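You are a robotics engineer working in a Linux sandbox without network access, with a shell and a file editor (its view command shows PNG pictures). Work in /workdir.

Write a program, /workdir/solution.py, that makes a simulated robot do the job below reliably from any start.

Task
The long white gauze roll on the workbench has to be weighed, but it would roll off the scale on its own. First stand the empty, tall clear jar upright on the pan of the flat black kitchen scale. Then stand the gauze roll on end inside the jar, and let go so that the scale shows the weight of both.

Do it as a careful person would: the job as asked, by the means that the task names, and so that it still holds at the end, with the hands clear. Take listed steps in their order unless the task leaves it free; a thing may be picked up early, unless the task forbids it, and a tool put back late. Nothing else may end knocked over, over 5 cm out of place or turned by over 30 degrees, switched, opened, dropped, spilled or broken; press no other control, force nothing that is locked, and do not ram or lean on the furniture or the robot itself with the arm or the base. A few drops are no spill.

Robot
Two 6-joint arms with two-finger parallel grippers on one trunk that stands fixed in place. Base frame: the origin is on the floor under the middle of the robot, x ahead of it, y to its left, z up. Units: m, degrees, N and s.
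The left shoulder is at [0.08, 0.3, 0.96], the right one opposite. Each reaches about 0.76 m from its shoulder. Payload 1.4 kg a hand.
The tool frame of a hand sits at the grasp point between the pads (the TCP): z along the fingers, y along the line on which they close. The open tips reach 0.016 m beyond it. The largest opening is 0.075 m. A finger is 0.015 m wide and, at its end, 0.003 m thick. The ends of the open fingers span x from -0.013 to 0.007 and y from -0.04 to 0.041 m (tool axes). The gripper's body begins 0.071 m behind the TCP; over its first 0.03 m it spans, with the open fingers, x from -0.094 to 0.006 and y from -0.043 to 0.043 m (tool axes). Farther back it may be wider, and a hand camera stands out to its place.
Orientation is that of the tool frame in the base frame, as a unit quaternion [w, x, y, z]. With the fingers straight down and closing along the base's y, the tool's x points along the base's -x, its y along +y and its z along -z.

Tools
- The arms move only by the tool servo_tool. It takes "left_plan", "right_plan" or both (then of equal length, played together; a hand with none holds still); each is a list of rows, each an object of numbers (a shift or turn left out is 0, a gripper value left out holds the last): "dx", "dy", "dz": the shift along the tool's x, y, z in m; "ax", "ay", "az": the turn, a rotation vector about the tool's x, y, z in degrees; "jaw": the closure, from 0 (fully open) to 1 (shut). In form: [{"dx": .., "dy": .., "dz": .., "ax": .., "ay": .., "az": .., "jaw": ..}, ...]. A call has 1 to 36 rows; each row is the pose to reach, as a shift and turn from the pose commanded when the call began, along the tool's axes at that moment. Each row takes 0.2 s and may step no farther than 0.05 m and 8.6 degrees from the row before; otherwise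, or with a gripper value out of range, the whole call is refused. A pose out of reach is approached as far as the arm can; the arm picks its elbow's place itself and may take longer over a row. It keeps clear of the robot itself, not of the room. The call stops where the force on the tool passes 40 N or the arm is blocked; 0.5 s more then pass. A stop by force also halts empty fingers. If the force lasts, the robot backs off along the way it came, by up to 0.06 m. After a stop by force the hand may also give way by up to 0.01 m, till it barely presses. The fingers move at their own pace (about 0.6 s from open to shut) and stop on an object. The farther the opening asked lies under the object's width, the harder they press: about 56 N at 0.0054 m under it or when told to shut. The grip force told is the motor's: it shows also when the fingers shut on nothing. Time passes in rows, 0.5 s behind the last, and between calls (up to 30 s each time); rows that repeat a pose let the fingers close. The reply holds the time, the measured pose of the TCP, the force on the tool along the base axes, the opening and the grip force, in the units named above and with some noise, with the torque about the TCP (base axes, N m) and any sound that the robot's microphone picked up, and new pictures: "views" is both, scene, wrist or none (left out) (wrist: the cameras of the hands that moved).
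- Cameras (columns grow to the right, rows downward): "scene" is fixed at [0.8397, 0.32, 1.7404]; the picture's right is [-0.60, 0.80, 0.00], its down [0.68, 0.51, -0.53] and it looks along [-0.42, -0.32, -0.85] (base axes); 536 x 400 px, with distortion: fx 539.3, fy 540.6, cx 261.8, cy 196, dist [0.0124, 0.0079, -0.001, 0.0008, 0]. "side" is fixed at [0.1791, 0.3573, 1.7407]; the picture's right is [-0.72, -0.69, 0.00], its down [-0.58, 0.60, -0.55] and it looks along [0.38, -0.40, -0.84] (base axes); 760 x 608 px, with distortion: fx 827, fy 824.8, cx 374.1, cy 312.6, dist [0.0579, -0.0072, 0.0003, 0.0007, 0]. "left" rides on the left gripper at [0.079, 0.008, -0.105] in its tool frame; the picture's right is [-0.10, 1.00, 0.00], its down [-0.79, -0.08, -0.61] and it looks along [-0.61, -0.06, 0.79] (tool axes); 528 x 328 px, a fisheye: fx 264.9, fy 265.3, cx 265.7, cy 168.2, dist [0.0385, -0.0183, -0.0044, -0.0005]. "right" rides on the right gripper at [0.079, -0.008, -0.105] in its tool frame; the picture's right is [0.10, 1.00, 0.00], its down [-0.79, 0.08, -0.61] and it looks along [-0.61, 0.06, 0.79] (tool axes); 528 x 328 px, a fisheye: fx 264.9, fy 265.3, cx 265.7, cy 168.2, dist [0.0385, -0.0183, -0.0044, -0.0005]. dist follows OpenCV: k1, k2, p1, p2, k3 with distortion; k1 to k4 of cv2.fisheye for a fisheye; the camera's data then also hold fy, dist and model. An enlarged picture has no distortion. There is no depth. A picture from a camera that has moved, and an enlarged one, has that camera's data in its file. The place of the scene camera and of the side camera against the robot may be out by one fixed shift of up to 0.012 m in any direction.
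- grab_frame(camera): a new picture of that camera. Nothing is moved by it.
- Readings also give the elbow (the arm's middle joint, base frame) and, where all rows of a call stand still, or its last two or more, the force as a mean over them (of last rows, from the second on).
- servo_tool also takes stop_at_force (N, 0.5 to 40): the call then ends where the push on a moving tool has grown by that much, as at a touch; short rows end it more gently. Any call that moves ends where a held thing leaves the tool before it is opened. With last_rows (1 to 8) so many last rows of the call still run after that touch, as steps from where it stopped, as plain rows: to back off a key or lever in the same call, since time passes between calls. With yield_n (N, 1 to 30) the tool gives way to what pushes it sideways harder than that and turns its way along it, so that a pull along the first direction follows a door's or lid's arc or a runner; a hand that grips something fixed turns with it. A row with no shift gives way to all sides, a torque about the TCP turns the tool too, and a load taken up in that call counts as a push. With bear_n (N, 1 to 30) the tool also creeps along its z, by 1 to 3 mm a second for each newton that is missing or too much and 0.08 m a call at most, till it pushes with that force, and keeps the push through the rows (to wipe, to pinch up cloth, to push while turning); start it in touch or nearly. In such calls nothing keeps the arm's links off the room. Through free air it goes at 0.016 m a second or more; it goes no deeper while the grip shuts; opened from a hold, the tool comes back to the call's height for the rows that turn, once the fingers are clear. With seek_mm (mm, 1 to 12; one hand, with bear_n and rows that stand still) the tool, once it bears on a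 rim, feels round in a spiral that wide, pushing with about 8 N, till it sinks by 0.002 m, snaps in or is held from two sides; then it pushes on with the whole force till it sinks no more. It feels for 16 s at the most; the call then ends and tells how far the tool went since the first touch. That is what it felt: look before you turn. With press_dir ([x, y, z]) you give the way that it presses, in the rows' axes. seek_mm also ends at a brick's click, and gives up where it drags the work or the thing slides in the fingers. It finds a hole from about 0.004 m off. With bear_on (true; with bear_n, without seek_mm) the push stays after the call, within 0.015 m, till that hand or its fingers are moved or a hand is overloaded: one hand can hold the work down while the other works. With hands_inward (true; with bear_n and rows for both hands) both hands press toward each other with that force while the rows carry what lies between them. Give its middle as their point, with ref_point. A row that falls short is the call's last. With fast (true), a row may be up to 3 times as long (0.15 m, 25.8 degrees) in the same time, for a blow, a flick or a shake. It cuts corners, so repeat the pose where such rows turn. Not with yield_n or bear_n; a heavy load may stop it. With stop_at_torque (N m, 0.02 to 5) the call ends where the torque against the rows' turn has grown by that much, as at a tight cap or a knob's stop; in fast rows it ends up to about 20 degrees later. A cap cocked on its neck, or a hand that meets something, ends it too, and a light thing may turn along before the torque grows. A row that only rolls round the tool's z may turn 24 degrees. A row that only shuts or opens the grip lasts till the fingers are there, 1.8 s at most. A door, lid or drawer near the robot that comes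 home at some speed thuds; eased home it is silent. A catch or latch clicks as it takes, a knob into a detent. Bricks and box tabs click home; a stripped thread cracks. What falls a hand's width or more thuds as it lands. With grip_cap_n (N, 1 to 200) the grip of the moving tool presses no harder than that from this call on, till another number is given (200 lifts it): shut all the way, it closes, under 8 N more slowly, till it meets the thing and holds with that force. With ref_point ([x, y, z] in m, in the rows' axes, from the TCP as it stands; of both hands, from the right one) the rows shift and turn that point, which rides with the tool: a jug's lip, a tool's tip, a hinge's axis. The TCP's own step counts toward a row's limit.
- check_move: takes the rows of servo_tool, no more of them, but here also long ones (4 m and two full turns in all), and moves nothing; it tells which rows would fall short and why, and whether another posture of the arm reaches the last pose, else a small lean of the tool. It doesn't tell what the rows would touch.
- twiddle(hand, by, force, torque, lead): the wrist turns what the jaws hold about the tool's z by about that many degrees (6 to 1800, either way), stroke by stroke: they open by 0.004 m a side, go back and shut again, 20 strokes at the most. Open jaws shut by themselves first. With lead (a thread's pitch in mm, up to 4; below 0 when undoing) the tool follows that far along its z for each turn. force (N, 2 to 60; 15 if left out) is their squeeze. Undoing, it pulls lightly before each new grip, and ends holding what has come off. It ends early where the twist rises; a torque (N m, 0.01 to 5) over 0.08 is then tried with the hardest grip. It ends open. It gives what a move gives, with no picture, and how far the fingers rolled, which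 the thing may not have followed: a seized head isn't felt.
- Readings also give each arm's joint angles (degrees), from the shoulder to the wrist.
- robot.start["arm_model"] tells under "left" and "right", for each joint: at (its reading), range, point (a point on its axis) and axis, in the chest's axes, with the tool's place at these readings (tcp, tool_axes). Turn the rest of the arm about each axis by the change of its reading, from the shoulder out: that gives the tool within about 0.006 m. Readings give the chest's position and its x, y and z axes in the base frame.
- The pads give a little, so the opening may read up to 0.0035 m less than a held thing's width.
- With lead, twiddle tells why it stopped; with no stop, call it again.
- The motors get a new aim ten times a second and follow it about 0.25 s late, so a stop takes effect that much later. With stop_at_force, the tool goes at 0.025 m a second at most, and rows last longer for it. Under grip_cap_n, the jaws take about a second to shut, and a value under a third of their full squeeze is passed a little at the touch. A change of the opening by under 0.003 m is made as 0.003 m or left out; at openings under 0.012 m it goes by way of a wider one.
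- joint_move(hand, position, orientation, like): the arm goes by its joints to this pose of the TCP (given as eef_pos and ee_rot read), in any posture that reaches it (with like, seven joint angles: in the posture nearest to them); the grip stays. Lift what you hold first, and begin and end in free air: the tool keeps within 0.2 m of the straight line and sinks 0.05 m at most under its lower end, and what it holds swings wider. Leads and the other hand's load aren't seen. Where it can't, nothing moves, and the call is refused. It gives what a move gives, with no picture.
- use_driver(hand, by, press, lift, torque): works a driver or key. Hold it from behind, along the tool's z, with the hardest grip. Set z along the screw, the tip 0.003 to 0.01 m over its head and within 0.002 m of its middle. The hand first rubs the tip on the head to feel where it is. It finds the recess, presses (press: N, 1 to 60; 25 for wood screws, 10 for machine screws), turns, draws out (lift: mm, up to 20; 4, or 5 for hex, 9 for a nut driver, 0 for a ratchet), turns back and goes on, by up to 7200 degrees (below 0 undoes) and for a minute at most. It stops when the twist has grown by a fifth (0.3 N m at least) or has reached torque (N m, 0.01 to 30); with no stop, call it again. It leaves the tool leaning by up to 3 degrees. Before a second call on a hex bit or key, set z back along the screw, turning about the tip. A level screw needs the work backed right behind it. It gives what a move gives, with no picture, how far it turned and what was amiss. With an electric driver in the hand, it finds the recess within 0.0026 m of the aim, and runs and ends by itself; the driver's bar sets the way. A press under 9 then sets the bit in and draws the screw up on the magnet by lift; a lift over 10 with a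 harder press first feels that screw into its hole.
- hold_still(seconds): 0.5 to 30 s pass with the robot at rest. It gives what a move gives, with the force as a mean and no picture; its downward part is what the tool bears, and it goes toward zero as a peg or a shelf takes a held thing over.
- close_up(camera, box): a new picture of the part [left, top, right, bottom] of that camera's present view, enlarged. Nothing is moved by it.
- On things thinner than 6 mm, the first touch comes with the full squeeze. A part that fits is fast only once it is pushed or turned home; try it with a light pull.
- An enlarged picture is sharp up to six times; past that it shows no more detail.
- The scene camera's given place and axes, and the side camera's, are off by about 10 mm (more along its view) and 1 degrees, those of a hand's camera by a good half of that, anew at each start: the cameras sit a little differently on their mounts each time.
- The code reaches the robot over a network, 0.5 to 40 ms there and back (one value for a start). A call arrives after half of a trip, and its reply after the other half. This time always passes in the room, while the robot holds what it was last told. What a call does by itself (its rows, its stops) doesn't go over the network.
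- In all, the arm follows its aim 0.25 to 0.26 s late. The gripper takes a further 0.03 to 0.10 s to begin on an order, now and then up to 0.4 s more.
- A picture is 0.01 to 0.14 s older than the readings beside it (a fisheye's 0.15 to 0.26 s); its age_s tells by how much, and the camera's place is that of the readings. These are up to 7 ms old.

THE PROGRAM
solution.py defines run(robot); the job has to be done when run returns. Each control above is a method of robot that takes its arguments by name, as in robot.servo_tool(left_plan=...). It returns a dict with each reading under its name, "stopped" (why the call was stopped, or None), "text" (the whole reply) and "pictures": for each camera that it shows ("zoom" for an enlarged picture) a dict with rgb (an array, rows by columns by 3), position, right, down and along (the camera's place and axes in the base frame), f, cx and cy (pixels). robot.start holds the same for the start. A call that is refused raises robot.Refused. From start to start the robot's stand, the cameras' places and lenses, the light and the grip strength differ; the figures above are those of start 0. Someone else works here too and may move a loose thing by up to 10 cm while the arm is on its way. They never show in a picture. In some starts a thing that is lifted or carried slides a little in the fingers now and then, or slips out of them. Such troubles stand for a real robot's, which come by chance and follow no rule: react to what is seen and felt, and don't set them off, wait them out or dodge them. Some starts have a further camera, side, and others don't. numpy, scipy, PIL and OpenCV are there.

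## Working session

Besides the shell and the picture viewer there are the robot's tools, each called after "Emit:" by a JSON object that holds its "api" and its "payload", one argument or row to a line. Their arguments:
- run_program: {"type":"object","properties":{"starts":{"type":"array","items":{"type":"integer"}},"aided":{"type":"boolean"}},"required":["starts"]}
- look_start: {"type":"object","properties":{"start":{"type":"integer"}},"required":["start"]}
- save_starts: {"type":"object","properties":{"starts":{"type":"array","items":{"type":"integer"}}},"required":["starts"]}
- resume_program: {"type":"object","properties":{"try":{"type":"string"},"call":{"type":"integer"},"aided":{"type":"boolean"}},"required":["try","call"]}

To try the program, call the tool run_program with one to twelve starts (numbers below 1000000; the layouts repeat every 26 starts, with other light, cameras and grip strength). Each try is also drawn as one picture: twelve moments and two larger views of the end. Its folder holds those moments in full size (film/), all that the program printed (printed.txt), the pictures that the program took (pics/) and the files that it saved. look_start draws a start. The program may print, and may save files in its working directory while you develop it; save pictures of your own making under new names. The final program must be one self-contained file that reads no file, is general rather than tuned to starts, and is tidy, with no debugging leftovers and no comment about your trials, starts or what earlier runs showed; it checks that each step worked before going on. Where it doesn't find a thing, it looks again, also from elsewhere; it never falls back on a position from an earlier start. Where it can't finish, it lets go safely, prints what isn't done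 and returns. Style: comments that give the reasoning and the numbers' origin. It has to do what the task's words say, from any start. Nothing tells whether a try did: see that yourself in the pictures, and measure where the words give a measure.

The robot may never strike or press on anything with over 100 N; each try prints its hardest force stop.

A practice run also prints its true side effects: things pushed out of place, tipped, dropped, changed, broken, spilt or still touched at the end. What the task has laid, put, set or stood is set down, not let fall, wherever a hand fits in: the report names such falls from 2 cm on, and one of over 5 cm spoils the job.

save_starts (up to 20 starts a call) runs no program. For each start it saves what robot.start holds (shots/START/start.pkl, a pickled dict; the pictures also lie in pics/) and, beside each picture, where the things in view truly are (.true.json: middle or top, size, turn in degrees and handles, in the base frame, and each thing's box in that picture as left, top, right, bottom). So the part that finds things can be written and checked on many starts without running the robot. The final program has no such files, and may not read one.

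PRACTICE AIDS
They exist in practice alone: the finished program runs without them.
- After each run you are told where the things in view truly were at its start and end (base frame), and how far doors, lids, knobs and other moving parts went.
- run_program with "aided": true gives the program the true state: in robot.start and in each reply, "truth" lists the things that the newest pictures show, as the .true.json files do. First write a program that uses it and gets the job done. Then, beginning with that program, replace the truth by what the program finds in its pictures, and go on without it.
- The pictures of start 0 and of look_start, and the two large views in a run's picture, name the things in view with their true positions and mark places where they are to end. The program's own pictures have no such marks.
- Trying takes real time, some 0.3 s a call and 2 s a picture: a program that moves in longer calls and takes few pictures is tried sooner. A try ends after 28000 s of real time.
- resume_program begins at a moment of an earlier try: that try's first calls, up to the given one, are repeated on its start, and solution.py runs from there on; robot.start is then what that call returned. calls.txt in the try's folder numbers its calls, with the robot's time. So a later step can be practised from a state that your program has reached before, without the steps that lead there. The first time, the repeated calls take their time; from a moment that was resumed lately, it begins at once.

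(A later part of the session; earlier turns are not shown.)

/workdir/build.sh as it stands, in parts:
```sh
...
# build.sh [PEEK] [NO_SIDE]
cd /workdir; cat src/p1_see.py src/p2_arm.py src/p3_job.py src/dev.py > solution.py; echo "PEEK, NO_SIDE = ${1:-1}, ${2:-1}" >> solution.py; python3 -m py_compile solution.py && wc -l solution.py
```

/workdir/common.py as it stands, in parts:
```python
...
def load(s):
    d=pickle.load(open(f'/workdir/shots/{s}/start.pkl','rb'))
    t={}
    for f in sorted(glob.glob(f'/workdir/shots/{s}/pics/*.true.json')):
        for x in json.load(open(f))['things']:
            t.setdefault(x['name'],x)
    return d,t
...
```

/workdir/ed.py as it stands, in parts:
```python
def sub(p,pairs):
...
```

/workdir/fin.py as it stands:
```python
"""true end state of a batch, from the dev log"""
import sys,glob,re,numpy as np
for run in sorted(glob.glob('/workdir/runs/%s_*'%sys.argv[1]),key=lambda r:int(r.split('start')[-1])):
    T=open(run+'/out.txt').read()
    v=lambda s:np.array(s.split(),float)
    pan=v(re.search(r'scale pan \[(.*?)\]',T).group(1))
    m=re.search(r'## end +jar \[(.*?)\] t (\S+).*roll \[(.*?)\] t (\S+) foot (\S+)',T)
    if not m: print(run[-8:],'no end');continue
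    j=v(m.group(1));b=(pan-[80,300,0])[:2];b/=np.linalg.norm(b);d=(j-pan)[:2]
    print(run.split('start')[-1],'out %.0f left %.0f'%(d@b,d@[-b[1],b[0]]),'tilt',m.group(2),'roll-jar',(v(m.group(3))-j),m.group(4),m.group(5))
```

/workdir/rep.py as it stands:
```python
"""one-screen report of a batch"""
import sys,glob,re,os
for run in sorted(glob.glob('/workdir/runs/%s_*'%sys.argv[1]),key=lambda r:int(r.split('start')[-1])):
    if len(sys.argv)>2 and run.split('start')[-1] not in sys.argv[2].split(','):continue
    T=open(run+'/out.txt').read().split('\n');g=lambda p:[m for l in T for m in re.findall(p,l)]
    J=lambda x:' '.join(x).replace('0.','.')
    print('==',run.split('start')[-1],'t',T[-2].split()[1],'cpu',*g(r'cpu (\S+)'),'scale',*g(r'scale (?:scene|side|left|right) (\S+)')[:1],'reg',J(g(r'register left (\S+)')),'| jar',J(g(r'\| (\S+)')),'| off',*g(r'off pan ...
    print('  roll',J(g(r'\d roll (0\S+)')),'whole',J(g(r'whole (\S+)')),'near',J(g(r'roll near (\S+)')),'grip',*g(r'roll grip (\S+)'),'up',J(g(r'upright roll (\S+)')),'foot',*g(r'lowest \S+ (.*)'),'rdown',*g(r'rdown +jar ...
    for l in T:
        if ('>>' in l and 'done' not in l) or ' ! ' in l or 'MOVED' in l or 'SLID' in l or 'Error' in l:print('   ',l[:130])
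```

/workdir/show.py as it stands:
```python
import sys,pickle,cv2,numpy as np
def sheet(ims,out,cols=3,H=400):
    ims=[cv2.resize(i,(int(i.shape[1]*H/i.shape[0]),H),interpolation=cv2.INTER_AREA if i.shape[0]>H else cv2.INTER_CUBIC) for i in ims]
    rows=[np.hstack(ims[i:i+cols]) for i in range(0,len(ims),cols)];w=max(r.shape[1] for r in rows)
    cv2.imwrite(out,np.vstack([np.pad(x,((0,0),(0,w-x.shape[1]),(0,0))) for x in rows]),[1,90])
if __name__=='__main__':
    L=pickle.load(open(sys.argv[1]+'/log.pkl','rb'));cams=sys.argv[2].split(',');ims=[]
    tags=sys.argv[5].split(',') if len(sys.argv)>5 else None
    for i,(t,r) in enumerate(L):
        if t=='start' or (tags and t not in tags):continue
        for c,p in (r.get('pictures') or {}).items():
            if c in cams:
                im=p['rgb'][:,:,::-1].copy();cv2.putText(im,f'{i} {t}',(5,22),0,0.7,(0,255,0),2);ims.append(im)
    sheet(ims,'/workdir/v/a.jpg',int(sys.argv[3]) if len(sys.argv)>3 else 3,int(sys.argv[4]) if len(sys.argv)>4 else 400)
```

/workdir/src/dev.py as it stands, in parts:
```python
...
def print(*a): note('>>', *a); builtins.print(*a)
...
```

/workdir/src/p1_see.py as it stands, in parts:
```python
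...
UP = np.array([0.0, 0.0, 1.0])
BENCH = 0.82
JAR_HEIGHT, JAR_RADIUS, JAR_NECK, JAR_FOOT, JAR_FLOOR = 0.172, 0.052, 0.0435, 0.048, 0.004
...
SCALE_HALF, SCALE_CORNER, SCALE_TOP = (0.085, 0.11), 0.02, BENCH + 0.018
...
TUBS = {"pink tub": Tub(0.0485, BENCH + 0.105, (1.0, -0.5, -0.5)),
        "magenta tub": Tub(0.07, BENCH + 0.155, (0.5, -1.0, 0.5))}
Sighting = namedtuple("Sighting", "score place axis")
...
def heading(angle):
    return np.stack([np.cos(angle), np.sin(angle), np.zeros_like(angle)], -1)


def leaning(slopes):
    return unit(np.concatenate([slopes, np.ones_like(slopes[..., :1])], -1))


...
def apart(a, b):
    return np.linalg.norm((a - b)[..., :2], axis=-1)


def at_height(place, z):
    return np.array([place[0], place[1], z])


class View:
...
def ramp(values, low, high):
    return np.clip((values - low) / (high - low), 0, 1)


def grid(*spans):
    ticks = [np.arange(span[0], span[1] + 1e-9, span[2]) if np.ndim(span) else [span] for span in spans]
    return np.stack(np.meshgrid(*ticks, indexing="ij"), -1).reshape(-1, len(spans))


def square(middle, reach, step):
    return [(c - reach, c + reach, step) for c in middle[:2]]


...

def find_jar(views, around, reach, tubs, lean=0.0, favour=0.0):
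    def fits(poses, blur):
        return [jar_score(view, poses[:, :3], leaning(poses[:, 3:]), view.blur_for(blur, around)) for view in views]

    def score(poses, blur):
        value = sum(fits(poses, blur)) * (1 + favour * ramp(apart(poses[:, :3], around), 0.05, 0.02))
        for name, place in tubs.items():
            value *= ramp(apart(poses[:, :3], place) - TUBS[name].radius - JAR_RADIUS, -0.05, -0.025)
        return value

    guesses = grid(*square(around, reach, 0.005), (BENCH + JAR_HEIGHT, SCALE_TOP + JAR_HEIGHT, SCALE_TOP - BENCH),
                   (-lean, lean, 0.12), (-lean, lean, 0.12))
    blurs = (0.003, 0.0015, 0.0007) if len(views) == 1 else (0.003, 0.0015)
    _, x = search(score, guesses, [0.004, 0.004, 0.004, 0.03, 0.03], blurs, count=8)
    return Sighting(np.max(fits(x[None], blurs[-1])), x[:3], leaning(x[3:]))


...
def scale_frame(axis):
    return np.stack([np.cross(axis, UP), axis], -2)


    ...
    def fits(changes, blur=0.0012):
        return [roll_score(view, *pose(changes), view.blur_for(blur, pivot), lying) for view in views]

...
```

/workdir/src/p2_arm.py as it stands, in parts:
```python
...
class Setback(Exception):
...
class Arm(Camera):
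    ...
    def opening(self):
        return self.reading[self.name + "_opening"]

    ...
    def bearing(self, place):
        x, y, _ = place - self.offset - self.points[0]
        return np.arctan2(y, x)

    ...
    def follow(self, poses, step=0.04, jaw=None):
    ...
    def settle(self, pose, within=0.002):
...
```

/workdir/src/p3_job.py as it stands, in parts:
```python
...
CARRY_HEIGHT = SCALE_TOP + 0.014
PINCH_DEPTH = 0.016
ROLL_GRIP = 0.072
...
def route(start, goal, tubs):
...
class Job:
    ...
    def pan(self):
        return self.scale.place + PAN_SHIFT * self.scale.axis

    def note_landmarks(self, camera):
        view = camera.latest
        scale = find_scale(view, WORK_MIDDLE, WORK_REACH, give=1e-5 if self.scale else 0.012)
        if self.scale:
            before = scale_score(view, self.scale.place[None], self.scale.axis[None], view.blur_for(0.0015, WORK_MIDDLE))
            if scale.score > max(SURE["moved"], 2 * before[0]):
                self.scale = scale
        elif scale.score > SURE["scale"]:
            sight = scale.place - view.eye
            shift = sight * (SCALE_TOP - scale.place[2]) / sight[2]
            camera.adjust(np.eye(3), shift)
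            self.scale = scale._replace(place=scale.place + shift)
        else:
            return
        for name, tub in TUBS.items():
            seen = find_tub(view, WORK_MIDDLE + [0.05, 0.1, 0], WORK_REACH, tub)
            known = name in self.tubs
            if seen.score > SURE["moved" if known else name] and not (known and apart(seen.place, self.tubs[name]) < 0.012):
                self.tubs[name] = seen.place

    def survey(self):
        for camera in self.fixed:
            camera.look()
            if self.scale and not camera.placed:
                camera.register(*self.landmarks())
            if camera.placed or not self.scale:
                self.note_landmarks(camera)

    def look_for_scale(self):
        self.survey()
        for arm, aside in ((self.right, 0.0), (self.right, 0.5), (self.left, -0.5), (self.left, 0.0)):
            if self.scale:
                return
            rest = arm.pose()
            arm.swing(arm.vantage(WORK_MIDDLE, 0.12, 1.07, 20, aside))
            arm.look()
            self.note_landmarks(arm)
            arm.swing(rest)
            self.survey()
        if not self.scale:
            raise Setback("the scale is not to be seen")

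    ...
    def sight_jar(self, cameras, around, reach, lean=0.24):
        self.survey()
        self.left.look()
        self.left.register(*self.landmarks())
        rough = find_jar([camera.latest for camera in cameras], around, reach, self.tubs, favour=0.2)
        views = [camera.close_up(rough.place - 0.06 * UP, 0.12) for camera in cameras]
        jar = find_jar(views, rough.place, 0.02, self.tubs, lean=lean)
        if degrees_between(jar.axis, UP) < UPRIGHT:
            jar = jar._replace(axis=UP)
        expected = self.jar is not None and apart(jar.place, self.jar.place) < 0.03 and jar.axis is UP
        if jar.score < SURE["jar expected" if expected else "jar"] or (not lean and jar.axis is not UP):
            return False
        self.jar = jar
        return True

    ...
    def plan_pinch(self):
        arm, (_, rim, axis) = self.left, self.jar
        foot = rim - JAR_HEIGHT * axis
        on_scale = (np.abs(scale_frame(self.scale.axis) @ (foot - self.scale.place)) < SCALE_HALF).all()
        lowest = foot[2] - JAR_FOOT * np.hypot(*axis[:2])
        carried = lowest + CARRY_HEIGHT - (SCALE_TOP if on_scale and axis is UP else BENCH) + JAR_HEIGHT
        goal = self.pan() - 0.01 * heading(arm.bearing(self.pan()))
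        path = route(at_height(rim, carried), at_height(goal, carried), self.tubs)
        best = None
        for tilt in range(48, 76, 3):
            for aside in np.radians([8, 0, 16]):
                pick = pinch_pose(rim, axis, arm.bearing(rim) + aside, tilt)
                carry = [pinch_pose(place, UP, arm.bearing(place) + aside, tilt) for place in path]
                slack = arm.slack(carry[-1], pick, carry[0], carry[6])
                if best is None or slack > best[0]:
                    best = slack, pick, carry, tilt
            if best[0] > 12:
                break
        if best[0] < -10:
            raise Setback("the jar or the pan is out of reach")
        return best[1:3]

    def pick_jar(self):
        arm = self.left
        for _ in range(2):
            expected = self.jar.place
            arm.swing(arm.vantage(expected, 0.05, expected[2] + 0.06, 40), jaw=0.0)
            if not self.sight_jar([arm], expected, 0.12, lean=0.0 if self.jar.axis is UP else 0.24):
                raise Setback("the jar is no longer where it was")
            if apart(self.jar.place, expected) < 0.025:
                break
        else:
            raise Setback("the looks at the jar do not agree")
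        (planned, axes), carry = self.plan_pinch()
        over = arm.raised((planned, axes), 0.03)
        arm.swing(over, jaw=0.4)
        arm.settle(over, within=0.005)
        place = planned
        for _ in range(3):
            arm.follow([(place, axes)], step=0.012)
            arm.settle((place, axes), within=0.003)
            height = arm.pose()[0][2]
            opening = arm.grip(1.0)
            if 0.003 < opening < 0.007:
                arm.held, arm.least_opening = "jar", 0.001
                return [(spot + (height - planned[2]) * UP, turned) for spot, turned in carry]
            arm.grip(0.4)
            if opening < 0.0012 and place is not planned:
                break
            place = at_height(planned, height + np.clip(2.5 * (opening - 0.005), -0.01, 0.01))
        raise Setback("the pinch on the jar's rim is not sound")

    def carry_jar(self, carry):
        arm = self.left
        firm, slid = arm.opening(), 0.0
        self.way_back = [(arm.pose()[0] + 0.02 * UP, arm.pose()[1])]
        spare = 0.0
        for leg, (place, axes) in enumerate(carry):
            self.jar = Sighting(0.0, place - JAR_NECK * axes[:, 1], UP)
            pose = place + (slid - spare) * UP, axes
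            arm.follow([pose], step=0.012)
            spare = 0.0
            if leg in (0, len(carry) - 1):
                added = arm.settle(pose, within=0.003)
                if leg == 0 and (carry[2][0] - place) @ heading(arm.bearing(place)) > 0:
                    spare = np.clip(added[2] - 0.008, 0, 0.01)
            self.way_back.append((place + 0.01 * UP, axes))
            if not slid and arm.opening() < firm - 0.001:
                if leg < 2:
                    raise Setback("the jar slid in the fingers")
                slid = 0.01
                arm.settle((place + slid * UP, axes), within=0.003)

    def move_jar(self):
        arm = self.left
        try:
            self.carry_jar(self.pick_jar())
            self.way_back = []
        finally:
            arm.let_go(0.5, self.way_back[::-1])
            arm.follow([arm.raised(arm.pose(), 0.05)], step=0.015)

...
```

Emit:
{"api": "run_program", "payload": {
  "starts": [11,18,21,22,23,24],
  "aided": true
}}

```text
start 11: the program ran to its end; ended at 143 s after 118 calls; force stops 0; side effects: none; picture: runs/017_start11/film.png
truly, at the start (base frame, m): clear jar middle [0.53, 0.229, 0.906], turned -140.0 degrees; kitchen scale pan top [0.56, 0.053, 0.838], turned 140.0 degrees; gauze roll middle [0.508, -0.164, 0.833], turned -72.0 degrees; steel comb middle [0.455, -0.186, 0.823], turned -105.0 degrees; tape roll middle [0.354, -0.097, 0.845], turned -110.0 degrees; pink tub middle [0.464, 0.144, 0.872], turned -140.0 degrees; alcohol bottle middle [0.286, -0.106, 0.894], turned -175.0 degrees; red spatula middle [0.466, 0.142, 0.874], turned -139.0 degrees; thin flex middle [0.33, -0.02, 0.812]; dryer nozzle middle [0.401, 0.018, 0.849], turned -103.0 degrees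; kitchen scale tare button middle [0.584, 0.168, 0.839], slid to -0.0 (shut 0.0, open 0.002); black flex middle [0.727, -0.293, 0.853]; old receipt middle [0.648, -0.09, 0.82], its own corners [[0.581, -0.056, 0.82], [0.597, -0.145, 0.82], [0.715, -0.123, 0.82], [0.699, -0.035, 0.82]], 100% lying open; black transformer middle [0.446, 0.08, 0.662], turned -130.0 degrees; mauve rag middle [0.731, -0.359, 0.827], its own corners [[0.635, -0.304, 0.824], [0.685, -0.461, 0.821], [0.825, -0.387, 0.824], [0.784, -0.271, 0.823]], 81% lying open; pin brush middle [0.726, -0.198, 0.836], turned -65.0 degrees
truly, at the end (base frame, m): clear jar middle [0.577, 0.047, 0.924], turned -150.0 degrees; kitchen scale pan top [0.561, 0.053, 0.838], turned 139.0 degrees; gauze roll middle [0.578, 0.05, 0.96], turned 14.0 degrees; steel comb middle [0.455, -0.186, 0.823], turned -105.0 degrees; alcohol bottle middle [0.286, -0.106, 0.894], turned -175.0 degrees; tape roll middle [0.354, -0.097, 0.845], turned -110.0 degrees; red spatula middle [0.466, 0.142, 0.874], turned -139.0 degrees; pink tub middle [0.464, 0.144, 0.872], turned -140.0 degrees; dryer nozzle middle [0.401, 0.018, 0.849], turned -103.0 degrees; thin flex middle [0.33, -0.02, 0.812]; kitchen scale tare button middle [0.587, 0.167, 0.839], slid to -0.0 (shut 0.0, open 0.002); black flex middle [0.726, -0.295, 0.852]; old receipt middle [0.648, -0.09, 0.82], its own corners [[0.581, -0.056, 0.82], [0.597, -0.145, 0.82], [0.715, -0.123, 0.82], [0.699, -0.035, 0.82]], 100% lying open; mauve rag middle [0.731, -0.359, 0.827], its own corners [[0.635, -0.304, 0.824], [0.685, -0.461, 0.821], [0.825, -0.387, 0.824], [0.784, -0.271, 0.823]], 81% lying open; kitchen scale middle [0.573, 0.066, 0.829], turned 139.0 degrees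; pin brush middle [0.726, -0.198, 0.836], turned -65.0 degrees
truly, parts that move: kitchen scale tare button slides from 0 (shut) to 2 (open) mm: -0 at the start, -0 to -0 on the way, -0 at the end
Done: the jar stands on the pan, and the roll stands in the jar.

start 18: the program ran to its end; ended at 148 s after 119 calls; force stops 0; side effects: none; picture: runs/017_start18/film.png
truly, at the start (base frame, m): clear jar middle [0.544, 0.228, 0.906], turned -139.0 degrees; kitchen scale pan top [0.577, 0.052, 0.838], turned 141.0 degrees; gauze roll middle [0.527, -0.166, 0.833], turned -72.0 degrees; steel comb middle [0.475, -0.188, 0.823], turned -104.0 degrees; pink tub middle [0.479, 0.141, 0.872], turned -139.0 degrees; red spatula middle [0.481, 0.139, 0.874], turned -139.0 degrees; tape roll middle [0.373, -0.101, 0.845], turned -109.0 degrees; alcohol bottle middle [0.305, -0.111, 0.894], turned -174.0 degrees; kitchen scale tare button middle [0.599, 0.167, 0.839], slid to -0.0 (shut 0.0, open 0.002); dryer nozzle middle [0.418, 0.015, 0.849], turned -102.0 degrees; thin flex middle [0.348, -0.024, 0.812]; kitchen scale middle [0.588, 0.066, 0.829], turned 141.0 degrees; magenta tub middle [0.704, 0.241, 0.898], turned -129.0 degrees; black transformer middle [0.462, 0.078, 0.662], turned -129.0 degrees; old receipt middle [0.667, -0.089, 0.82], its own corners [[0.599, -0.057, 0.82], [0.616, -0.145, 0.82], [0.734, -0.122, 0.82], [0.717, -0.034, 0.82]], 100% lying open; black flex middle [0.748, -0.292, 0.853]
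truly, at the end (base frame, m): clear jar middle [0.577, 0.048, 0.924], turned -154.0 degrees; kitchen scale pan top [0.577, 0.052, 0.838], turned 141.0 degrees; gauze roll middle [0.581, 0.051, 0.96], turned -93.0 degrees; alcohol bottle middle [0.305, -0.111, 0.894], turned -174.0 degrees; steel comb middle [0.475, -0.188, 0.823], turned -104.0 degrees; red spatula middle [0.481, 0.139, 0.874], turned -139.0 degrees; pink tub middle [0.479, 0.141, 0.872], turned -139.0 degrees; tape roll middle [0.373, -0.101, 0.845], turned -109.0 degrees; kitchen scale tare button middle [0.599, 0.167, 0.839], slid to -0.0 (shut 0.0, open 0.002); dryer nozzle middle [0.418, 0.015, 0.849], turned -102.0 degrees; thin flex middle [0.348, -0.024, 0.812]; magenta tub middle [0.704, 0.241, 0.898], turned -129.0 degrees; kitchen scale middle [0.588, 0.066, 0.829], turned 141.0 degrees; old receipt middle [0.667, -0.089, 0.82], its own corners [[0.599, -0.057, 0.82], [0.616, -0.145, 0.82], [0.734, -0.122, 0.82], [0.717, -0.034, 0.82]], 100% lying open; black flex middle [0.746, -0.294, 0.851]; black transformer middle [0.462, 0.078, 0.662], turned -129.0 degrees
truly, parts that move: kitchen scale tare button slides from 0 (shut) to 2 (open) mm: -0 at the start, -0 to -0 on the way, -0 at the end
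Done: the jar stands on the pan, and the roll stands in the jar.

start 21: the program ran to its end; ended at 142 s after 122 calls; force stops 0; side effects: none; picture: runs/017_start21/film.png
truly, at the start (base frame, m): clear jar middle [0.572, 0.183, 0.906], turned -147.0 degrees; kitchen scale pan top [0.579, 0.004, 0.838], turned 133.0 degrees; gauze roll middle [0.5, -0.204, 0.833], turned -80.0 degrees; steel comb middle [0.445, -0.22, 0.823], turned -112.0 degrees; tape roll middle [0.356, -0.119, 0.845], turned -118.0 degrees; alcohol bottle middle [0.288, -0.119, 0.894], turned 178.0 degrees; pink tub middle [0.496, 0.106, 0.872], turned -147.0 degrees; red spatula middle [0.497, 0.104, 0.874], turned -147.0 degrees; thin flex middle [0.342, -0.039, 0.812]; kitchen scale tare button middle [0.618, 0.115, 0.839], slid to -0.0 (shut 0.0, open 0.002); dryer nozzle middle [0.417, -0.01, 0.849], turned -110.0 degrees; old receipt middle [0.649, -0.149, 0.82], its own corners [[0.586, -0.107, 0.82], [0.591, -0.197, 0.82], [0.711, -0.19, 0.82], [0.706, -0.101, 0.82]], 100% lying open; black flex middle [0.701, -0.361, 0.853]; mauve rag middle [0.697, -0.426, 0.827], its own corners [[0.608, -0.359, 0.824], [0.638, -0.522, 0.821], [0.786, -0.466, 0.824], [0.761, -0.346, 0.823]], 81% lying open; pin brush middle [0.712, -0.266, 0.836], turned -72.0 degrees; black transformer middle [0.47, 0.046, 0.662], turned -137.0 degrees
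truly, at the end (base frame, m): clear jar middle [0.568, 0.02, 0.924], turned -161.0 degrees; kitchen scale pan top [0.579, 0.004, 0.838], turned 133.0 degrees; gauze roll middle [0.566, 0.022, 0.96], turned 132.0 degrees; steel comb middle [0.444, -0.22, 0.823], turned -112.0 degrees; alcohol bottle middle [0.288, -0.119, 0.894], turned 178.0 degrees; tape roll middle [0.356, -0.119, 0.845], turned -118.0 degrees; red spatula middle [0.497, 0.104, 0.874], turned -147.0 degrees; pink tub middle [0.496, 0.106, 0.872], turned -147.0 degrees; dryer nozzle middle [0.417, -0.01, 0.849], turned -110.0 degrees; thin flex middle [0.342, -0.039, 0.812]; kitchen scale tare button middle [0.618, 0.115, 0.839], slid to -0.0 (shut 0.0, open 0.002); black flex middle [0.7, -0.361, 0.853]; old receipt middle [0.649, -0.149, 0.82], its own corners [[0.586, -0.107, 0.82], [0.591, -0.197, 0.82], [0.711, -0.19, 0.82], [0.706, -0.101, 0.82]], 100% lying open; kitchen scale middle [0.593, 0.016, 0.829], turned 133.0 degrees; magenta tub middle [0.732, 0.173, 0.898], turned -137.0 degrees; mauve rag middle [0.697, -0.426, 0.827], its own corners [[0.608, -0.359, 0.824], [0.638, -0.522, 0.821], [0.786, -0.466, 0.824], [0.761, -0.346, 0.823]], 81% lying open
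truly, parts that move: kitchen scale tare button slides from 0 (shut) to 2 (open) mm: -0 at the start, -0 to -0 on the way, -0 at the end
Done: the jar stands on the pan, and the roll stands in the jar.

start 22: the program ran to its end; ended at 213 s after 177 calls; force stops 0; side effects: none; picture: runs/017_start22/film.png
truly, at the start (base frame, m): clear jar middle [0.564, 0.218, 0.906], turned -142.0 degrees; kitchen scale pan top [0.586, 0.041, 0.838], turned 138.0 degrees; gauze roll middle [0.524, -0.174, 0.833], turned -75.0 degrees; steel comb middle [0.471, -0.193, 0.823], turned -107.0 degrees; pink tub middle [0.494, 0.136, 0.872], turned -142.0 degrees; red spatula middle [0.496, 0.134, 0.874], turned -142.0 degrees; tape roll middle [0.374, -0.1, 0.845], turned -113.0 degrees; alcohol bottle middle [0.306, -0.106, 0.894], turned -177.0 degrees; kitchen scale tare button middle [0.616, 0.155, 0.839], slid to -0.0 (shut 0.0, open 0.002); thin flex middle [0.353, -0.021, 0.812]; dryer nozzle middle [0.426, 0.013, 0.849], turned -106.0 degrees; kitchen scale middle [0.598, 0.054, 0.829], turned 138.0 degrees; black transformer middle [0.474, 0.073, 0.662], turned -132.0 degrees; old receipt middle [0.668, -0.106, 0.82], its own corners [[0.602, -0.069, 0.82], [0.614, -0.158, 0.82], [0.733, -0.142, 0.82], [0.721, -0.053, 0.82]], 100% lying open; magenta tub middle [0.724, 0.222, 0.898], turned -132.0 degrees; black flex middle [0.737, -0.313, 0.853]
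truly, at the end (base frame, m): clear jar middle [0.591, 0.051, 0.924], turned -153.0 degrees; kitchen scale pan top [0.586, 0.04, 0.838], turned 138.0 degrees; gauze roll middle [0.593, 0.052, 0.96], turned 31.0 degrees; steel comb middle [0.471, -0.193, 0.823], turned -107.0 degrees; alcohol bottle middle [0.306, -0.106, 0.894], turned -177.0 degrees; tape roll middle [0.374, -0.1, 0.845], turned -113.0 degrees; red spatula middle [0.496, 0.134, 0.874], turned -142.0 degrees; pink tub middle [0.494, 0.136, 0.872], turned -142.0 degrees; kitchen scale tare button middle [0.616, 0.154, 0.839], slid to -0.0 (shut 0.0, open 0.002); thin flex middle [0.353, -0.021, 0.812]; dryer nozzle middle [0.426, 0.013, 0.849], turned -106.0 degrees; magenta tub middle [0.732, 0.221, 0.898], turned -131.0 degrees; kitchen scale middle [0.599, 0.054, 0.829], turned 138.0 degrees; black flex middle [0.735, -0.315, 0.852]; old receipt middle [0.668, -0.106, 0.82], its own corners [[0.602, -0.069, 0.82], [0.614, -0.158, 0.82], [0.733, -0.142, 0.82], [0.721, -0.053, 0.82]], 100% lying open; mauve rag middle [0.739, -0.378, 0.827], its own corners [[0.645, -0.319, 0.824], [0.688, -0.478, 0.821], [0.831, -0.41, 0.824], [0.796, -0.293, 0.823]], 81% lying open
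truly, parts that move: kitchen scale tare button slides from 0 (shut) to 2 (open) mm: -0 at the start, -0 to -0 on the way, -0 at the end
Setback: the jar slipped out of the fingers.
Setback: the pinch on the jar's rim is not sound.
Done: the jar stands on the pan, and the roll stands in the jar.

start 23: the program ran to its end; ended at 137 s after 113 calls; force stops 0; side effects: none; picture: runs/017_start23/film.png
truly, at the start (base frame, m): clear jar middle [0.566, 0.178, 0.906], turned -146.0 degrees; kitchen scale pan top [0.576, 0.0, 0.838], turned 134.0 degrees; gauze roll middle [0.499, -0.21, 0.833], turned -79.0 degrees; steel comb middle [0.445, -0.226, 0.823], turned -111.0 degrees; tape roll middle [0.355, -0.126, 0.845], turned -117.0 degrees; alcohol bottle middle [0.286, -0.127, 0.894], turned 179.0 degrees; pink tub middle [0.491, 0.101, 0.872], turned -146.0 degrees; red spatula middle [0.492, 0.099, 0.874], turned -146.0 degrees; thin flex middle [0.339, -0.046, 0.812]; dryer nozzle middle [0.414, -0.017, 0.849], turned -110.0 degrees; kitchen scale tare button middle [0.613, 0.111, 0.839], slid to -0.0 (shut 0.0, open 0.002); old receipt middle [0.647, -0.152, 0.82], its own corners [[0.585, -0.111, 0.82], [0.59, -0.201, 0.82], [0.71, -0.193, 0.82], [0.704, -0.103, 0.82]], 100% lying open; black flex middle [0.702, -0.363, 0.853]; pin brush middle [0.713, -0.268, 0.836], turned -71.0 degrees; mauve rag middle [0.699, -0.429, 0.827], its own corners [[0.61, -0.363, 0.824], [0.642, -0.525, 0.821], [0.789, -0.467, 0.824], [0.762, -0.348, 0.823]], 81% lying open; kitchen scale middle [0.589, 0.012, 0.829], turned 134.0 degrees
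truly, at the end (base frame, m): clear jar middle [0.58, 0.017, 0.924], turned -158.0 degrees; kitchen scale pan top [0.576, 0.0, 0.838], turned 134.0 degrees; gauze roll middle [0.582, 0.02, 0.96], turned -37.0 degrees; steel comb middle [0.444, -0.226, 0.823], turned -111.0 degrees; alcohol bottle middle [0.286, -0.127, 0.894], turned 179.0 degrees; tape roll middle [0.355, -0.126, 0.845], turned -117.0 degrees; red spatula middle [0.492, 0.099, 0.874], turned -146.0 degrees; pink tub middle [0.491, 0.101, 0.872], turned -146.0 degrees; thin flex middle [0.339, -0.046, 0.812]; dryer nozzle middle [0.414, -0.017, 0.849], turned -110.0 degrees; kitchen scale tare button middle [0.613, 0.111, 0.839], slid to -0.0 (shut 0.0, open 0.002); old receipt middle [0.647, -0.152, 0.82], its own corners [[0.585, -0.111, 0.82], [0.59, -0.201, 0.82], [0.71, -0.193, 0.82], [0.704, -0.103, 0.82]], 100% lying open; black flex middle [0.701, -0.365, 0.852]; magenta tub middle [0.726, 0.171, 0.898], turned -136.0 degrees; kitchen scale middle [0.589, 0.012, 0.829], turned 134.0 degrees; pin brush middle [0.713, -0.268, 0.836], turned -71.0 degrees
truly, parts that move: kitchen scale tare button slides from 0 (shut) to 2 (open) mm: -0 at the start, -0 to -0 on the way, -0 at the end
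Done: the jar stands on the pan, and the roll stands in the jar.

start 24: the program ran to its end; ended at 139 s after 114 calls; force stops 0; side effects: none; picture: runs/017_start24/film.png
truly, at the start (base frame, m): clear jar middle [0.607, 0.216, 0.906], turned -149.0 degrees; kitchen scale pan top [0.609, 0.037, 0.838], turned 131.0 degrees; gauze roll middle [0.523, -0.169, 0.833], turned -81.0 degrees; steel comb middle [0.468, -0.182, 0.823], turned -114.0 degrees; pink tub middle [0.529, 0.142, 0.872], turned -149.0 degrees; red spatula middle [0.53, 0.14, 0.874], turned -149.0 degrees; tape roll middle [0.382, -0.078, 0.845], turned -119.0 degrees; alcohol bottle middle [0.314, -0.076, 0.894], turned 176.0 degrees; dryer nozzle middle [0.447, 0.028, 0.849], turned -112.0 degrees; kitchen scale tare button middle [0.652, 0.147, 0.839], slid to -0.0 (shut 0.0, open 0.002); thin flex middle [0.371, 0.002, 0.812]; black flex middle [0.719, -0.331, 0.853]; black transformer middle [0.501, 0.082, 0.662], turned -139.0 degrees; mauve rag middle [0.713, -0.396, 0.827], its own corners [[0.626, -0.327, 0.824], [0.651, -0.49, 0.821], [0.801, -0.439, 0.824], [0.779, -0.318, 0.823]], 81% lying open; old receipt middle [0.674, -0.117, 0.82], its own corners [[0.613, -0.074, 0.82], [0.614, -0.164, 0.82], [0.734, -0.161, 0.82], [0.733, -0.071, 0.82]], 100% lying open; kitchen scale middle [0.623, 0.049, 0.829], turned 131.0 degrees
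truly, at the end (base frame, m): clear jar middle [0.608, 0.035, 0.924], turned -160.0 degrees; kitchen scale pan top [0.609, 0.037, 0.838], turned 131.0 degrees; gauze roll middle [0.606, 0.037, 0.96], turned -58.0 degrees; steel comb middle [0.468, -0.182, 0.823], turned -114.0 degrees; red spatula middle [0.53, 0.14, 0.874], turned -149.0 degrees; pink tub middle [0.529, 0.142, 0.872], turned -149.0 degrees; alcohol bottle middle [0.314, -0.076, 0.894], turned 176.0 degrees; tape roll middle [0.382, -0.078, 0.845], turned -119.0 degrees; dryer nozzle middle [0.447, 0.028, 0.849], turned -112.0 degrees; thin flex middle [0.371, 0.002, 0.812]; kitchen scale tare button middle [0.652, 0.147, 0.839], slid to -0.0 (shut 0.0, open 0.002); black flex middle [0.716, -0.333, 0.851]; kitchen scale middle [0.623, 0.049, 0.829], turned 131.0 degrees; mauve rag middle [0.713, -0.396, 0.827], its own corners [[0.626, -0.327, 0.824], [0.651, -0.49, 0.821], [0.801, -0.439, 0.824], [0.779, -0.318, 0.823]], 81% lying open; old receipt middle [0.674, -0.117, 0.82], its own corners [[0.613, -0.074, 0.82], [0.614, -0.164, 0.82], [0.734, -0.161, 0.82], [0.733, -0.071, 0.82]], 100% lying open; pin brush middle [0.733, -0.237, 0.836], turned -74.0 degrees
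truly, parts that move: kitchen scale tare button slides from 0 (shut) to 2 (open) mm: -0 at the start, -0 to -0 on the way, -0 at the end
Done: the jar stands on the pan, and the roll stands in the jar.
```

```bash
cd /workdir && python3 rep.py 017; python3 fin.py 017
```

```text
== 11 t 143.3 cpu 61 scale 0.31 reg .26 .27 .27 .28 .27 | jar .19 .12 .12 .14 .13 | off [-16.2 -8.8] pinch 3.0 4.6
  roll .34 .43 whole .29 near .14 grip 25 up .28 .33 .35 foot rdown t 93 foot 842 
    118 143.3 >> Done: the jar stands on the pan, and the roll stands in the jar.
== 18 t 147.7 cpu 62 scale 0.26 reg .23 .27 .30 .30 .22 | jar .17 .18 .14 .16 .15 | off [-3.6 5.5] pinch 2.5 3.2
  roll .30 .37 whole .25 near .17 .16 grip 25 up .32 .34 .31 foot rdown t 93 foot 842 
    119 147.7 >> Done: the jar stands on the pan, and the roll stands in the jar.
== 21 t 142.1 cpu 62 scale 0.25 reg .27 .17 .27 .28 .29 | jar .13 .11 .15 .15 .10 | off [21 -2.0] pinch 4.3
  roll .35 .27 whole .30 near .19 .19 grip 25 up .35 .32 .31 foot rdown t 90 foot 842 
    122 142.1 >> Done: the jar stands on the pan, and the roll stands in the jar.
== 22 t 212.8 cpu 87 scale 0.29 reg .28 .28 .31 .33 .31 .30 .29 .29 .28 | jar .16 .13 .15 .16 .16 .17 .18 .18 .15 | off [121 -159] pinch 3.2 0.00 1.9 2.2 3.5
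  roll .32 .38 whole .28 near .15 .12 grip 25 up .33 .33 .35 foot rdown t 92 foot 842 
     37  40.2   ! servo_tool stopped in row 1 (left hand): the held thing left the tool; the commanded pose is now the measured one []
     39  43.5 >> Setback: the jar slipped out of the fingers.
     69  80.5 >> Setback: the pinch on the jar's rim is not sound.
    177 212.8 >> Done: the jar stands on the pan, and the roll stands in the jar.
== 23 t 136.9 cpu 63 scale 0.22 reg .23 .22 .22 .22 .21 | jar .17 .15 .16 .15 .12 | off [6.5 -12.5] pinch 3.6
  roll .37 .35 whole .26 near .22 .21 grip 25 up .35 .36 .37 foot rdown t 91 foot 842 
    113 136.9 >> Done: the jar stands on the pan, and the roll stands in the jar.
== 24 t 139.2 cpu 62 scale 0.46 reg .28 .30 .31 .31 .33 | jar .19 .17 .17 .18 .18 | off [-0.64 2.4] pinch 5.2
  roll .36 .12 whole .28 near .19 .17 grip 25 up .29 .33 .34 foot rdown t 90 foot 842 
    114 139.2 >> Done: the jar stands on the pan, and the roll stands in the jar.
11 out 18 left 2 tilt 0 roll-jar [ 1.  3. 36.] 90 842
18 out 2 left -4 tilt 0 roll-jar [ 4.  3. 36.] 90 842
21 out -18 left 8 tilt 0 roll-jar [-2.  2. 36.] 90 842
22 out -0 left 11 tilt 0 roll-jar [ 2.  1. 36.] 90 842
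23 out -5 left 17 tilt 0 roll-jar [ 2.  3. 36.] 90 842
24 out -0 left -2 tilt 0 roll-jar [-2.  2. 36.] 90 842
```

```bash
cd /workdir && sed -i "s/'done' not in l/'Done' not in l and 'done' != l[-4:]/; s/,'foot',\*g(r'lowest \\\\S+ (.\*)')//" rep.py; awk '$1>=14 && $1<=108' runs/017_start22/out.txt | grep -vE "scale scene|rough" | sed 's/ roll \[.*foot 8[0-9]*//' | cut -c1-120
```

```text
 14  10.7 jar | 0.16 [565 216 993] [0.90 -0.56] [0.04 0.16 0.15]
 14  10.7 jar off pan [137 -117] False
 18  19.6 register left 0.28 [-0.55 1.9 -0.67] [17.5 8.7 -3.1]
 19  19.6 jar | 0.13 [561 215 998] [0.98 -0.49] [0.11]
 21  27.0 settle left [0.30 0.37 0.74] [-3.5 3.4 9.9] 45
 23  29.0 settle left [-0.15 0.61 0.77] [0.05 -0.91 -9.8] 45
 24  31.0 pinch 3.2
 25  31.0   ## pinched  jar [565 219 907] t 1 foot 820 
 28  33.6 settle left [0.75 -1.4 -2.5] [6.4 -0.72 16.6] 3.2
 29  33.6   ## settled  jar [564 217 937] t 1 foot 849 
 33  37.1 settle left [-0.57 0.26 -1.6] [-0.17 0.29 9.4] 1.6
 34  37.1   ## settled  jar [599 216 925] t 11 foot 827 
 37  40.2   ! servo_tool stopped in row 1 (left hand): the held thing left the tool; the commanded pose is now the measu
 39  43.5 >> Setback: the jar slipped out of the fingers.
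 43  45.3 register left 0.31 [-0.86 -0.88 -0.82] [-1.6 2.1 -0.91]
 46  45.3 jar | 0.15 [605 237 994] [0.18 -0.07] [0.13 0.15 0.11]
 46  45.3 jar off pan [121 -159] False
 50  54.7 register left 0.33 [0.43 0.73 0.34] [3.0 -1.3 -2.0]
 51  54.7 jar | 0.16 [611 236 1020] [0.64 -0.88] [0.09]
 53  62.1 settle left [-0.32 0.48 0.18] [0.42 4.1 -11.1] 45
 54  63.4 settle left [1.4 0.29 0.81] [0.00 0.00 0.00] 45
 55  65.4 pinch 0.00
 56  65.4   ## pinched  jar [603 237 906] t 0 foot 820 
 60  69.4 settle left [0.69 -0.41 -0.70] [-0.58 -1.1 13.0] 45
 61  71.3 pinch 1.9
 62  71.3   ## pinched  jar [612 237 907] t 1 foot 820 
 64  73.9 settle left [0.49 -1.4 2.3] [0.00 0.00 0.00] 45
 65  75.8 pinch 2.2
 66  75.8   ## pinched  jar [615 237 908] t 3 foot 819 
 69  80.5 >> Setback: the pinch on the jar's rim is not sound.
 73  82.5 register left 0.31 [-0.65 -1.0 0.83] [-10.8 -6.7 1.5]
 76  82.5 jar | 0.16 [613 234 993] [0.03 -0.08] [0.13 0.16 0.09]
 76  82.5 jar off pan [113 -162] False
 80  92.0 register left 0.30 [0.47 0.81 -0.39] [10.1 4.8 -3.3]
 81  92.0 jar | 0.17 [609 235 994] [0.52 0.28] [0.11]
 84 100.1 settle left [-0.35 0.64 0.52] [-4.4 4.2 10.7] 45
 86 102.1 settle left [0.66 0.34 -0.15] [-0.56 -0.64 -14.0] 45
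 87 104.1 pinch 3.5
 88 104.1   ## pinched  jar [616 238 907] t 1 foot 820 
 91 106.7 settle left [0.16 -0.56 -0.50] [7.3 -0.48 17.8] 3.5
 92 106.7   ## settled  jar [614 239 937] t 0 foot 851 
105 118.8 settle left [-1.1 0.12 1.4] [0.02 0.48 6.7] 3.5
106 118.8   ## settled  jar [584 52 936] t 2 foot 848 
108 122.3 touch left [586 83 1014] [5.3 -2.4 1.8]
```

```bash
cd /workdir && python3 - <<'E'
import pickle,numpy as np
L,F=pickle.load(open('runs/017_start22/log.pkl','rb'))
for i in range(23,39):
    n,k,r=L[i]
    if r.get('left_eef_pos') is not None and n=='servo_tool': print(i+1,r['clock'],np.round(np.array(r['left_eef_pos'])*1000),r['left_opening'],r['left_contact_force'])
print([(i+1,f[0]) for i,f in enumerate(F)][:14])
E
cat fits.py | head -20; python3 -c "
import cv2,numpy as np
ims=[cv2.imread('/workdir/runs/017_start22/fit%02d.jpg'%i) for i in (8,12)]
cv2.imwrite('/workdir/v/a.jpg',np.hstack([cv2.resize(i,(int(i.shape[1]*520/i.shape[0]),520),interpolation=cv2.INTER_AREA) for i in ims]))"
```

```text
24 31.0 [561. 260. 993.] 0.0032 [-5.1, 0.5, 0.0]
26 32.1 [ 556.  260. 1014.] 0.0032 [-3.6, 0.7, -4.5]
27 32.9 [ 559.  259. 1022.] 0.0032 [-4.2, 1.3, -4.9]
28 33.6 [ 562.  257. 1024.] 0.0032 [4.2, 0.0, -0.8]
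30 34.6 [ 575.  253. 1025.] 0.0032 [-6.7, 1.3, -4.2]
31 35.5 [ 591.  238. 1031.] 0.0019 [-8.5, 2.0, -4.4]
32 36.4 [ 587.  239. 1032.] 0.0016 [-9.7, 2.6, -5.8]
33 37.1 [ 588.  239. 1035.] 0.0016 [-6.9, 1.7, -4.1]
35 38.1 [ 597.  226. 1039.] 0.0016 [-6.6, 1.6, -4.4]
36 39.2 [ 605.  207. 1041.] 0.0016 [-12.1, 2.9, -5.0]
37 40.2 [ 607.  201. 1044.] 0.0 [-0.1, 0.6, 0.6]
38 42.0 [ 607.  201. 1044.] 0.0381 [0.1, 0.3, -0.5]
39 43.5 [ 597.  202. 1105.] 0.0381 [0.8, 0.3, 0.5]
[(1, 14), (2, 14), (3, 14), (4, 19), (5, 46), (6, 46), (7, 46), (8, 51), (9, 76), (10, 76), (11, 76), (12, 81), (13, 118), (14, 118)]
import sys,glob,cv2
from show import sheet
fs=sorted(glob.glob(sys.argv[1]+'/fit*.jpg'))
if len(sys.argv)>4: fs=[fs[int(i)-1] for i in sys.argv[4].split(',')]
sheet([cv2.imread(f) for f in fs],'/workdir/v/a.jpg',int(sys.argv[2]),int(sys.argv[3]))
```

View /workdir/v/a.jpg

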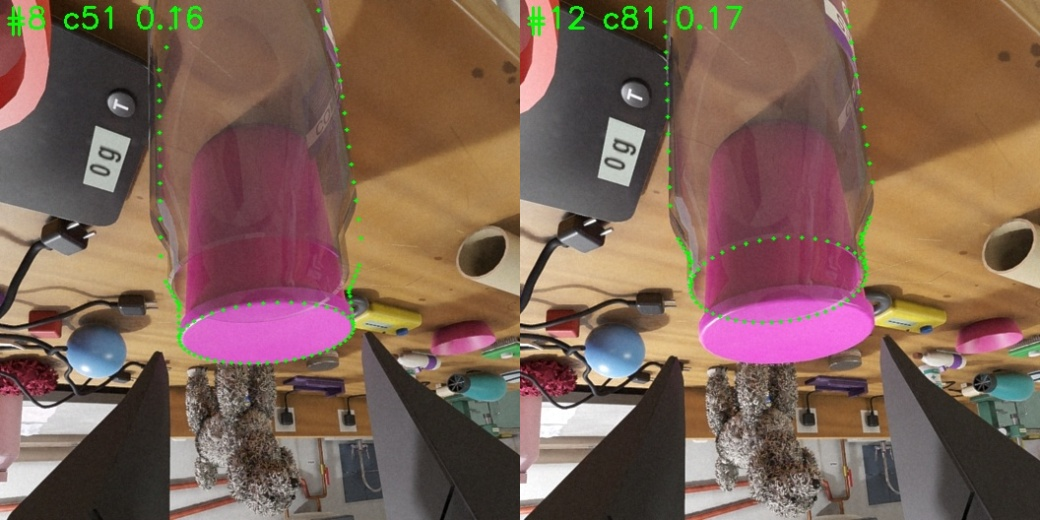

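```bash
cd /workdir && python3 - <<'E'
from ed import sub
sub('src/p1_see.py',[
("def find_jar(views, around, reach, tubs, lean=0.0, favour=0.0):","def find_jar(views, around, reach, likelihood, lean=0.0, favour=0.0):"),
(("        value = sum(fits(poses, blur)) * (1 + favour","    guesses = grid(*square(around, reach, 0.005), (BENCH + JAR"),
'''        bonus = 1 + favour * ramp(apart(poses[:, :3], around), 0.05, 0.02)
        return sum(fits(poses, blur)) * bonus * likelihood(poses[:, :3], leaning(poses[:, 3:]))

'''),
])
sub('src/p3_job.py',[
("PINCH_DEPTH = 0.016","PINCH_DEPTH = 0.018"),
("0.003 < opening < 0.007","0.0033 < opening < 0.0073"),
("2.5 * (opening - 0.005)","2.5 * (opening - 0.0053)"),
("    def note_landmarks(self, camera):",
'''    def beyond_scale(self, places):
        corner = np.abs((places - self.scale.place) @ scale_frame(self.scale.axis).T) - SCALE_HALF + SCALE_CORNER
        return np.linalg.norm(np.maximum(corner, 0), axis=-1) - SCALE_CORNER

    def jar_likelihood(self, rims, axes):
        feet = rims - JAR_HEIGHT * axes
        beyond = self.beyond_scale(feet)
        lowest, highest = (BENCH + (SCALE_TOP - BENCH) * ramp(beyond, edge, edge - 0.02) for edge in (0.0, JAR_FOOT))
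        weight = 1 - 0.6 * ramp(np.maximum(lowest - feet[:, 2], feet[:, 2] - highest), 0.008, 0.025)
        for name, place in self.tubs.items():
            weight *= ramp(apart(rims, place) - TUBS[name].radius - JAR_RADIUS, -0.05, -0.025)
        return weight

    def update_landmarks(self, camera):'''),
("                self.note_landmarks(camera)","                self.update_landmarks(camera)"),
("            self.note_landmarks(arm)","            self.update_landmarks(arm)"),
("around, reach, self.tubs, favour=0.2)","around, reach, self.jar_likelihood, favour=0.2)"),
("0.02, self.tubs, lean=lean)","0.02, self.jar_likelihood, lean=lean)"),
("        on_scale = (np.abs(scale_frame(self.scale.axis) @ (foot - self.scale.place)) < SCALE_HALF).all()\n",
 "        support = SCALE_TOP if axis is UP and self.beyond_scale(foot) < 0 else BENCH\n"),
("(SCALE_TOP if on_scale and axis is UP else BENCH)","support"),
(("    def carry_jar","    def move_jar"),
'''    def carry_jar(self, carry):
        arm = self.left
        firm, slid, spare = arm.opening(), 0.0, 0.0
        self.way_back = [(arm.pose()[0] + 0.02 * UP, arm.pose()[1])]
        for leg, (place, axes) in enumerate(carry):
            over_scale = self.beyond_scale(self.jar.place) < JAR_FOOT - 0.018 and leg > 0
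            self.jar = Sighting(0.0, place - JAR_NECK * axes[:, 1], UP)
            pose = place + (slid - spare * (leg == 1)) * UP, axes
            arm.follow([pose], step=0.012)
            if leg in (0, len(carry) - 1):
                added = arm.settle(pose, within=0.003)
                if (carry[2][0] - place) @ heading(arm.bearing(place)) > 0:
                    spare = np.clip(added[2] - 0.008, 0, 0.01)
            self.way_back.append((place + 0.005 * UP, axes))
            if not slid and arm.opening() < firm - 0.001:
                if not over_scale:
                    raise Setback("the jar slid in the fingers")
                slid = 0.01
                arm.settle((place + slid * UP, axes), within=0.003)

'''),
])
E
cat > t_path.py <<'E'
import sys,pickle,json,numpy as np
ns={}
exec(''.join(open('src/'+f).read() for f in ('p1_see.py','p2_arm.py','p3_job.py')),ns);globals().update(ns)
job=Job.__new__(Job);job.scale=Sighting(1,np.array([.598,.054,.838]),heading(np.radians(138+90)))
tubs={'pink tub':np.array([.494,.136,.925]),'magenta tub':np.array([.724,.222,.975])}
P=route(np.array([.564,.218,1]),at_height(job.pan()-[.009,-.004,0],1),tubs)
for p in P: print(np.round(p[:2]*1000),'overlap %.0f'%((JAR_FOOT-job.beyond_scale(p))*1000),[round((apart(p,t)-TUBS[n].radius-JAR_RADIUS)*1000) for n,t in tubs.items()],'tare',round((apart(p,np.array([.616,.155,0]))-JAR_FOOT)*1000))
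E
python3 t_path.py; ./build.sh 1 0
```

```text
[564. 218.] overlap -3 [7, 38] tare 34
[580. 209.] overlap 14 [13, 22] tare 17
[590. 195.] overlap 31 [12, 15] tare 0
[598. 177.] overlap 50 [11, 12] tare -19
[605. 158.] overlap 68 [12, 13] tare -36
[610. 142.] overlap 68 [15, 18] tare -33
[611. 126.] overlap 68 [17, 26] tare -19
[610. 111.] overlap 68 [18, 37] tare -4
[606.  96.] overlap 68 [18, 50] tare 11
[600.  82.] overlap 68 [19, 65] tare 26
[593.  69.] overlap 68 [19, 79] tare 41
[585.  56.] overlap 68 [20, 94] tare 55
[576.  44.] overlap 68 [23, 109] tare 70
1180 solution.py
```

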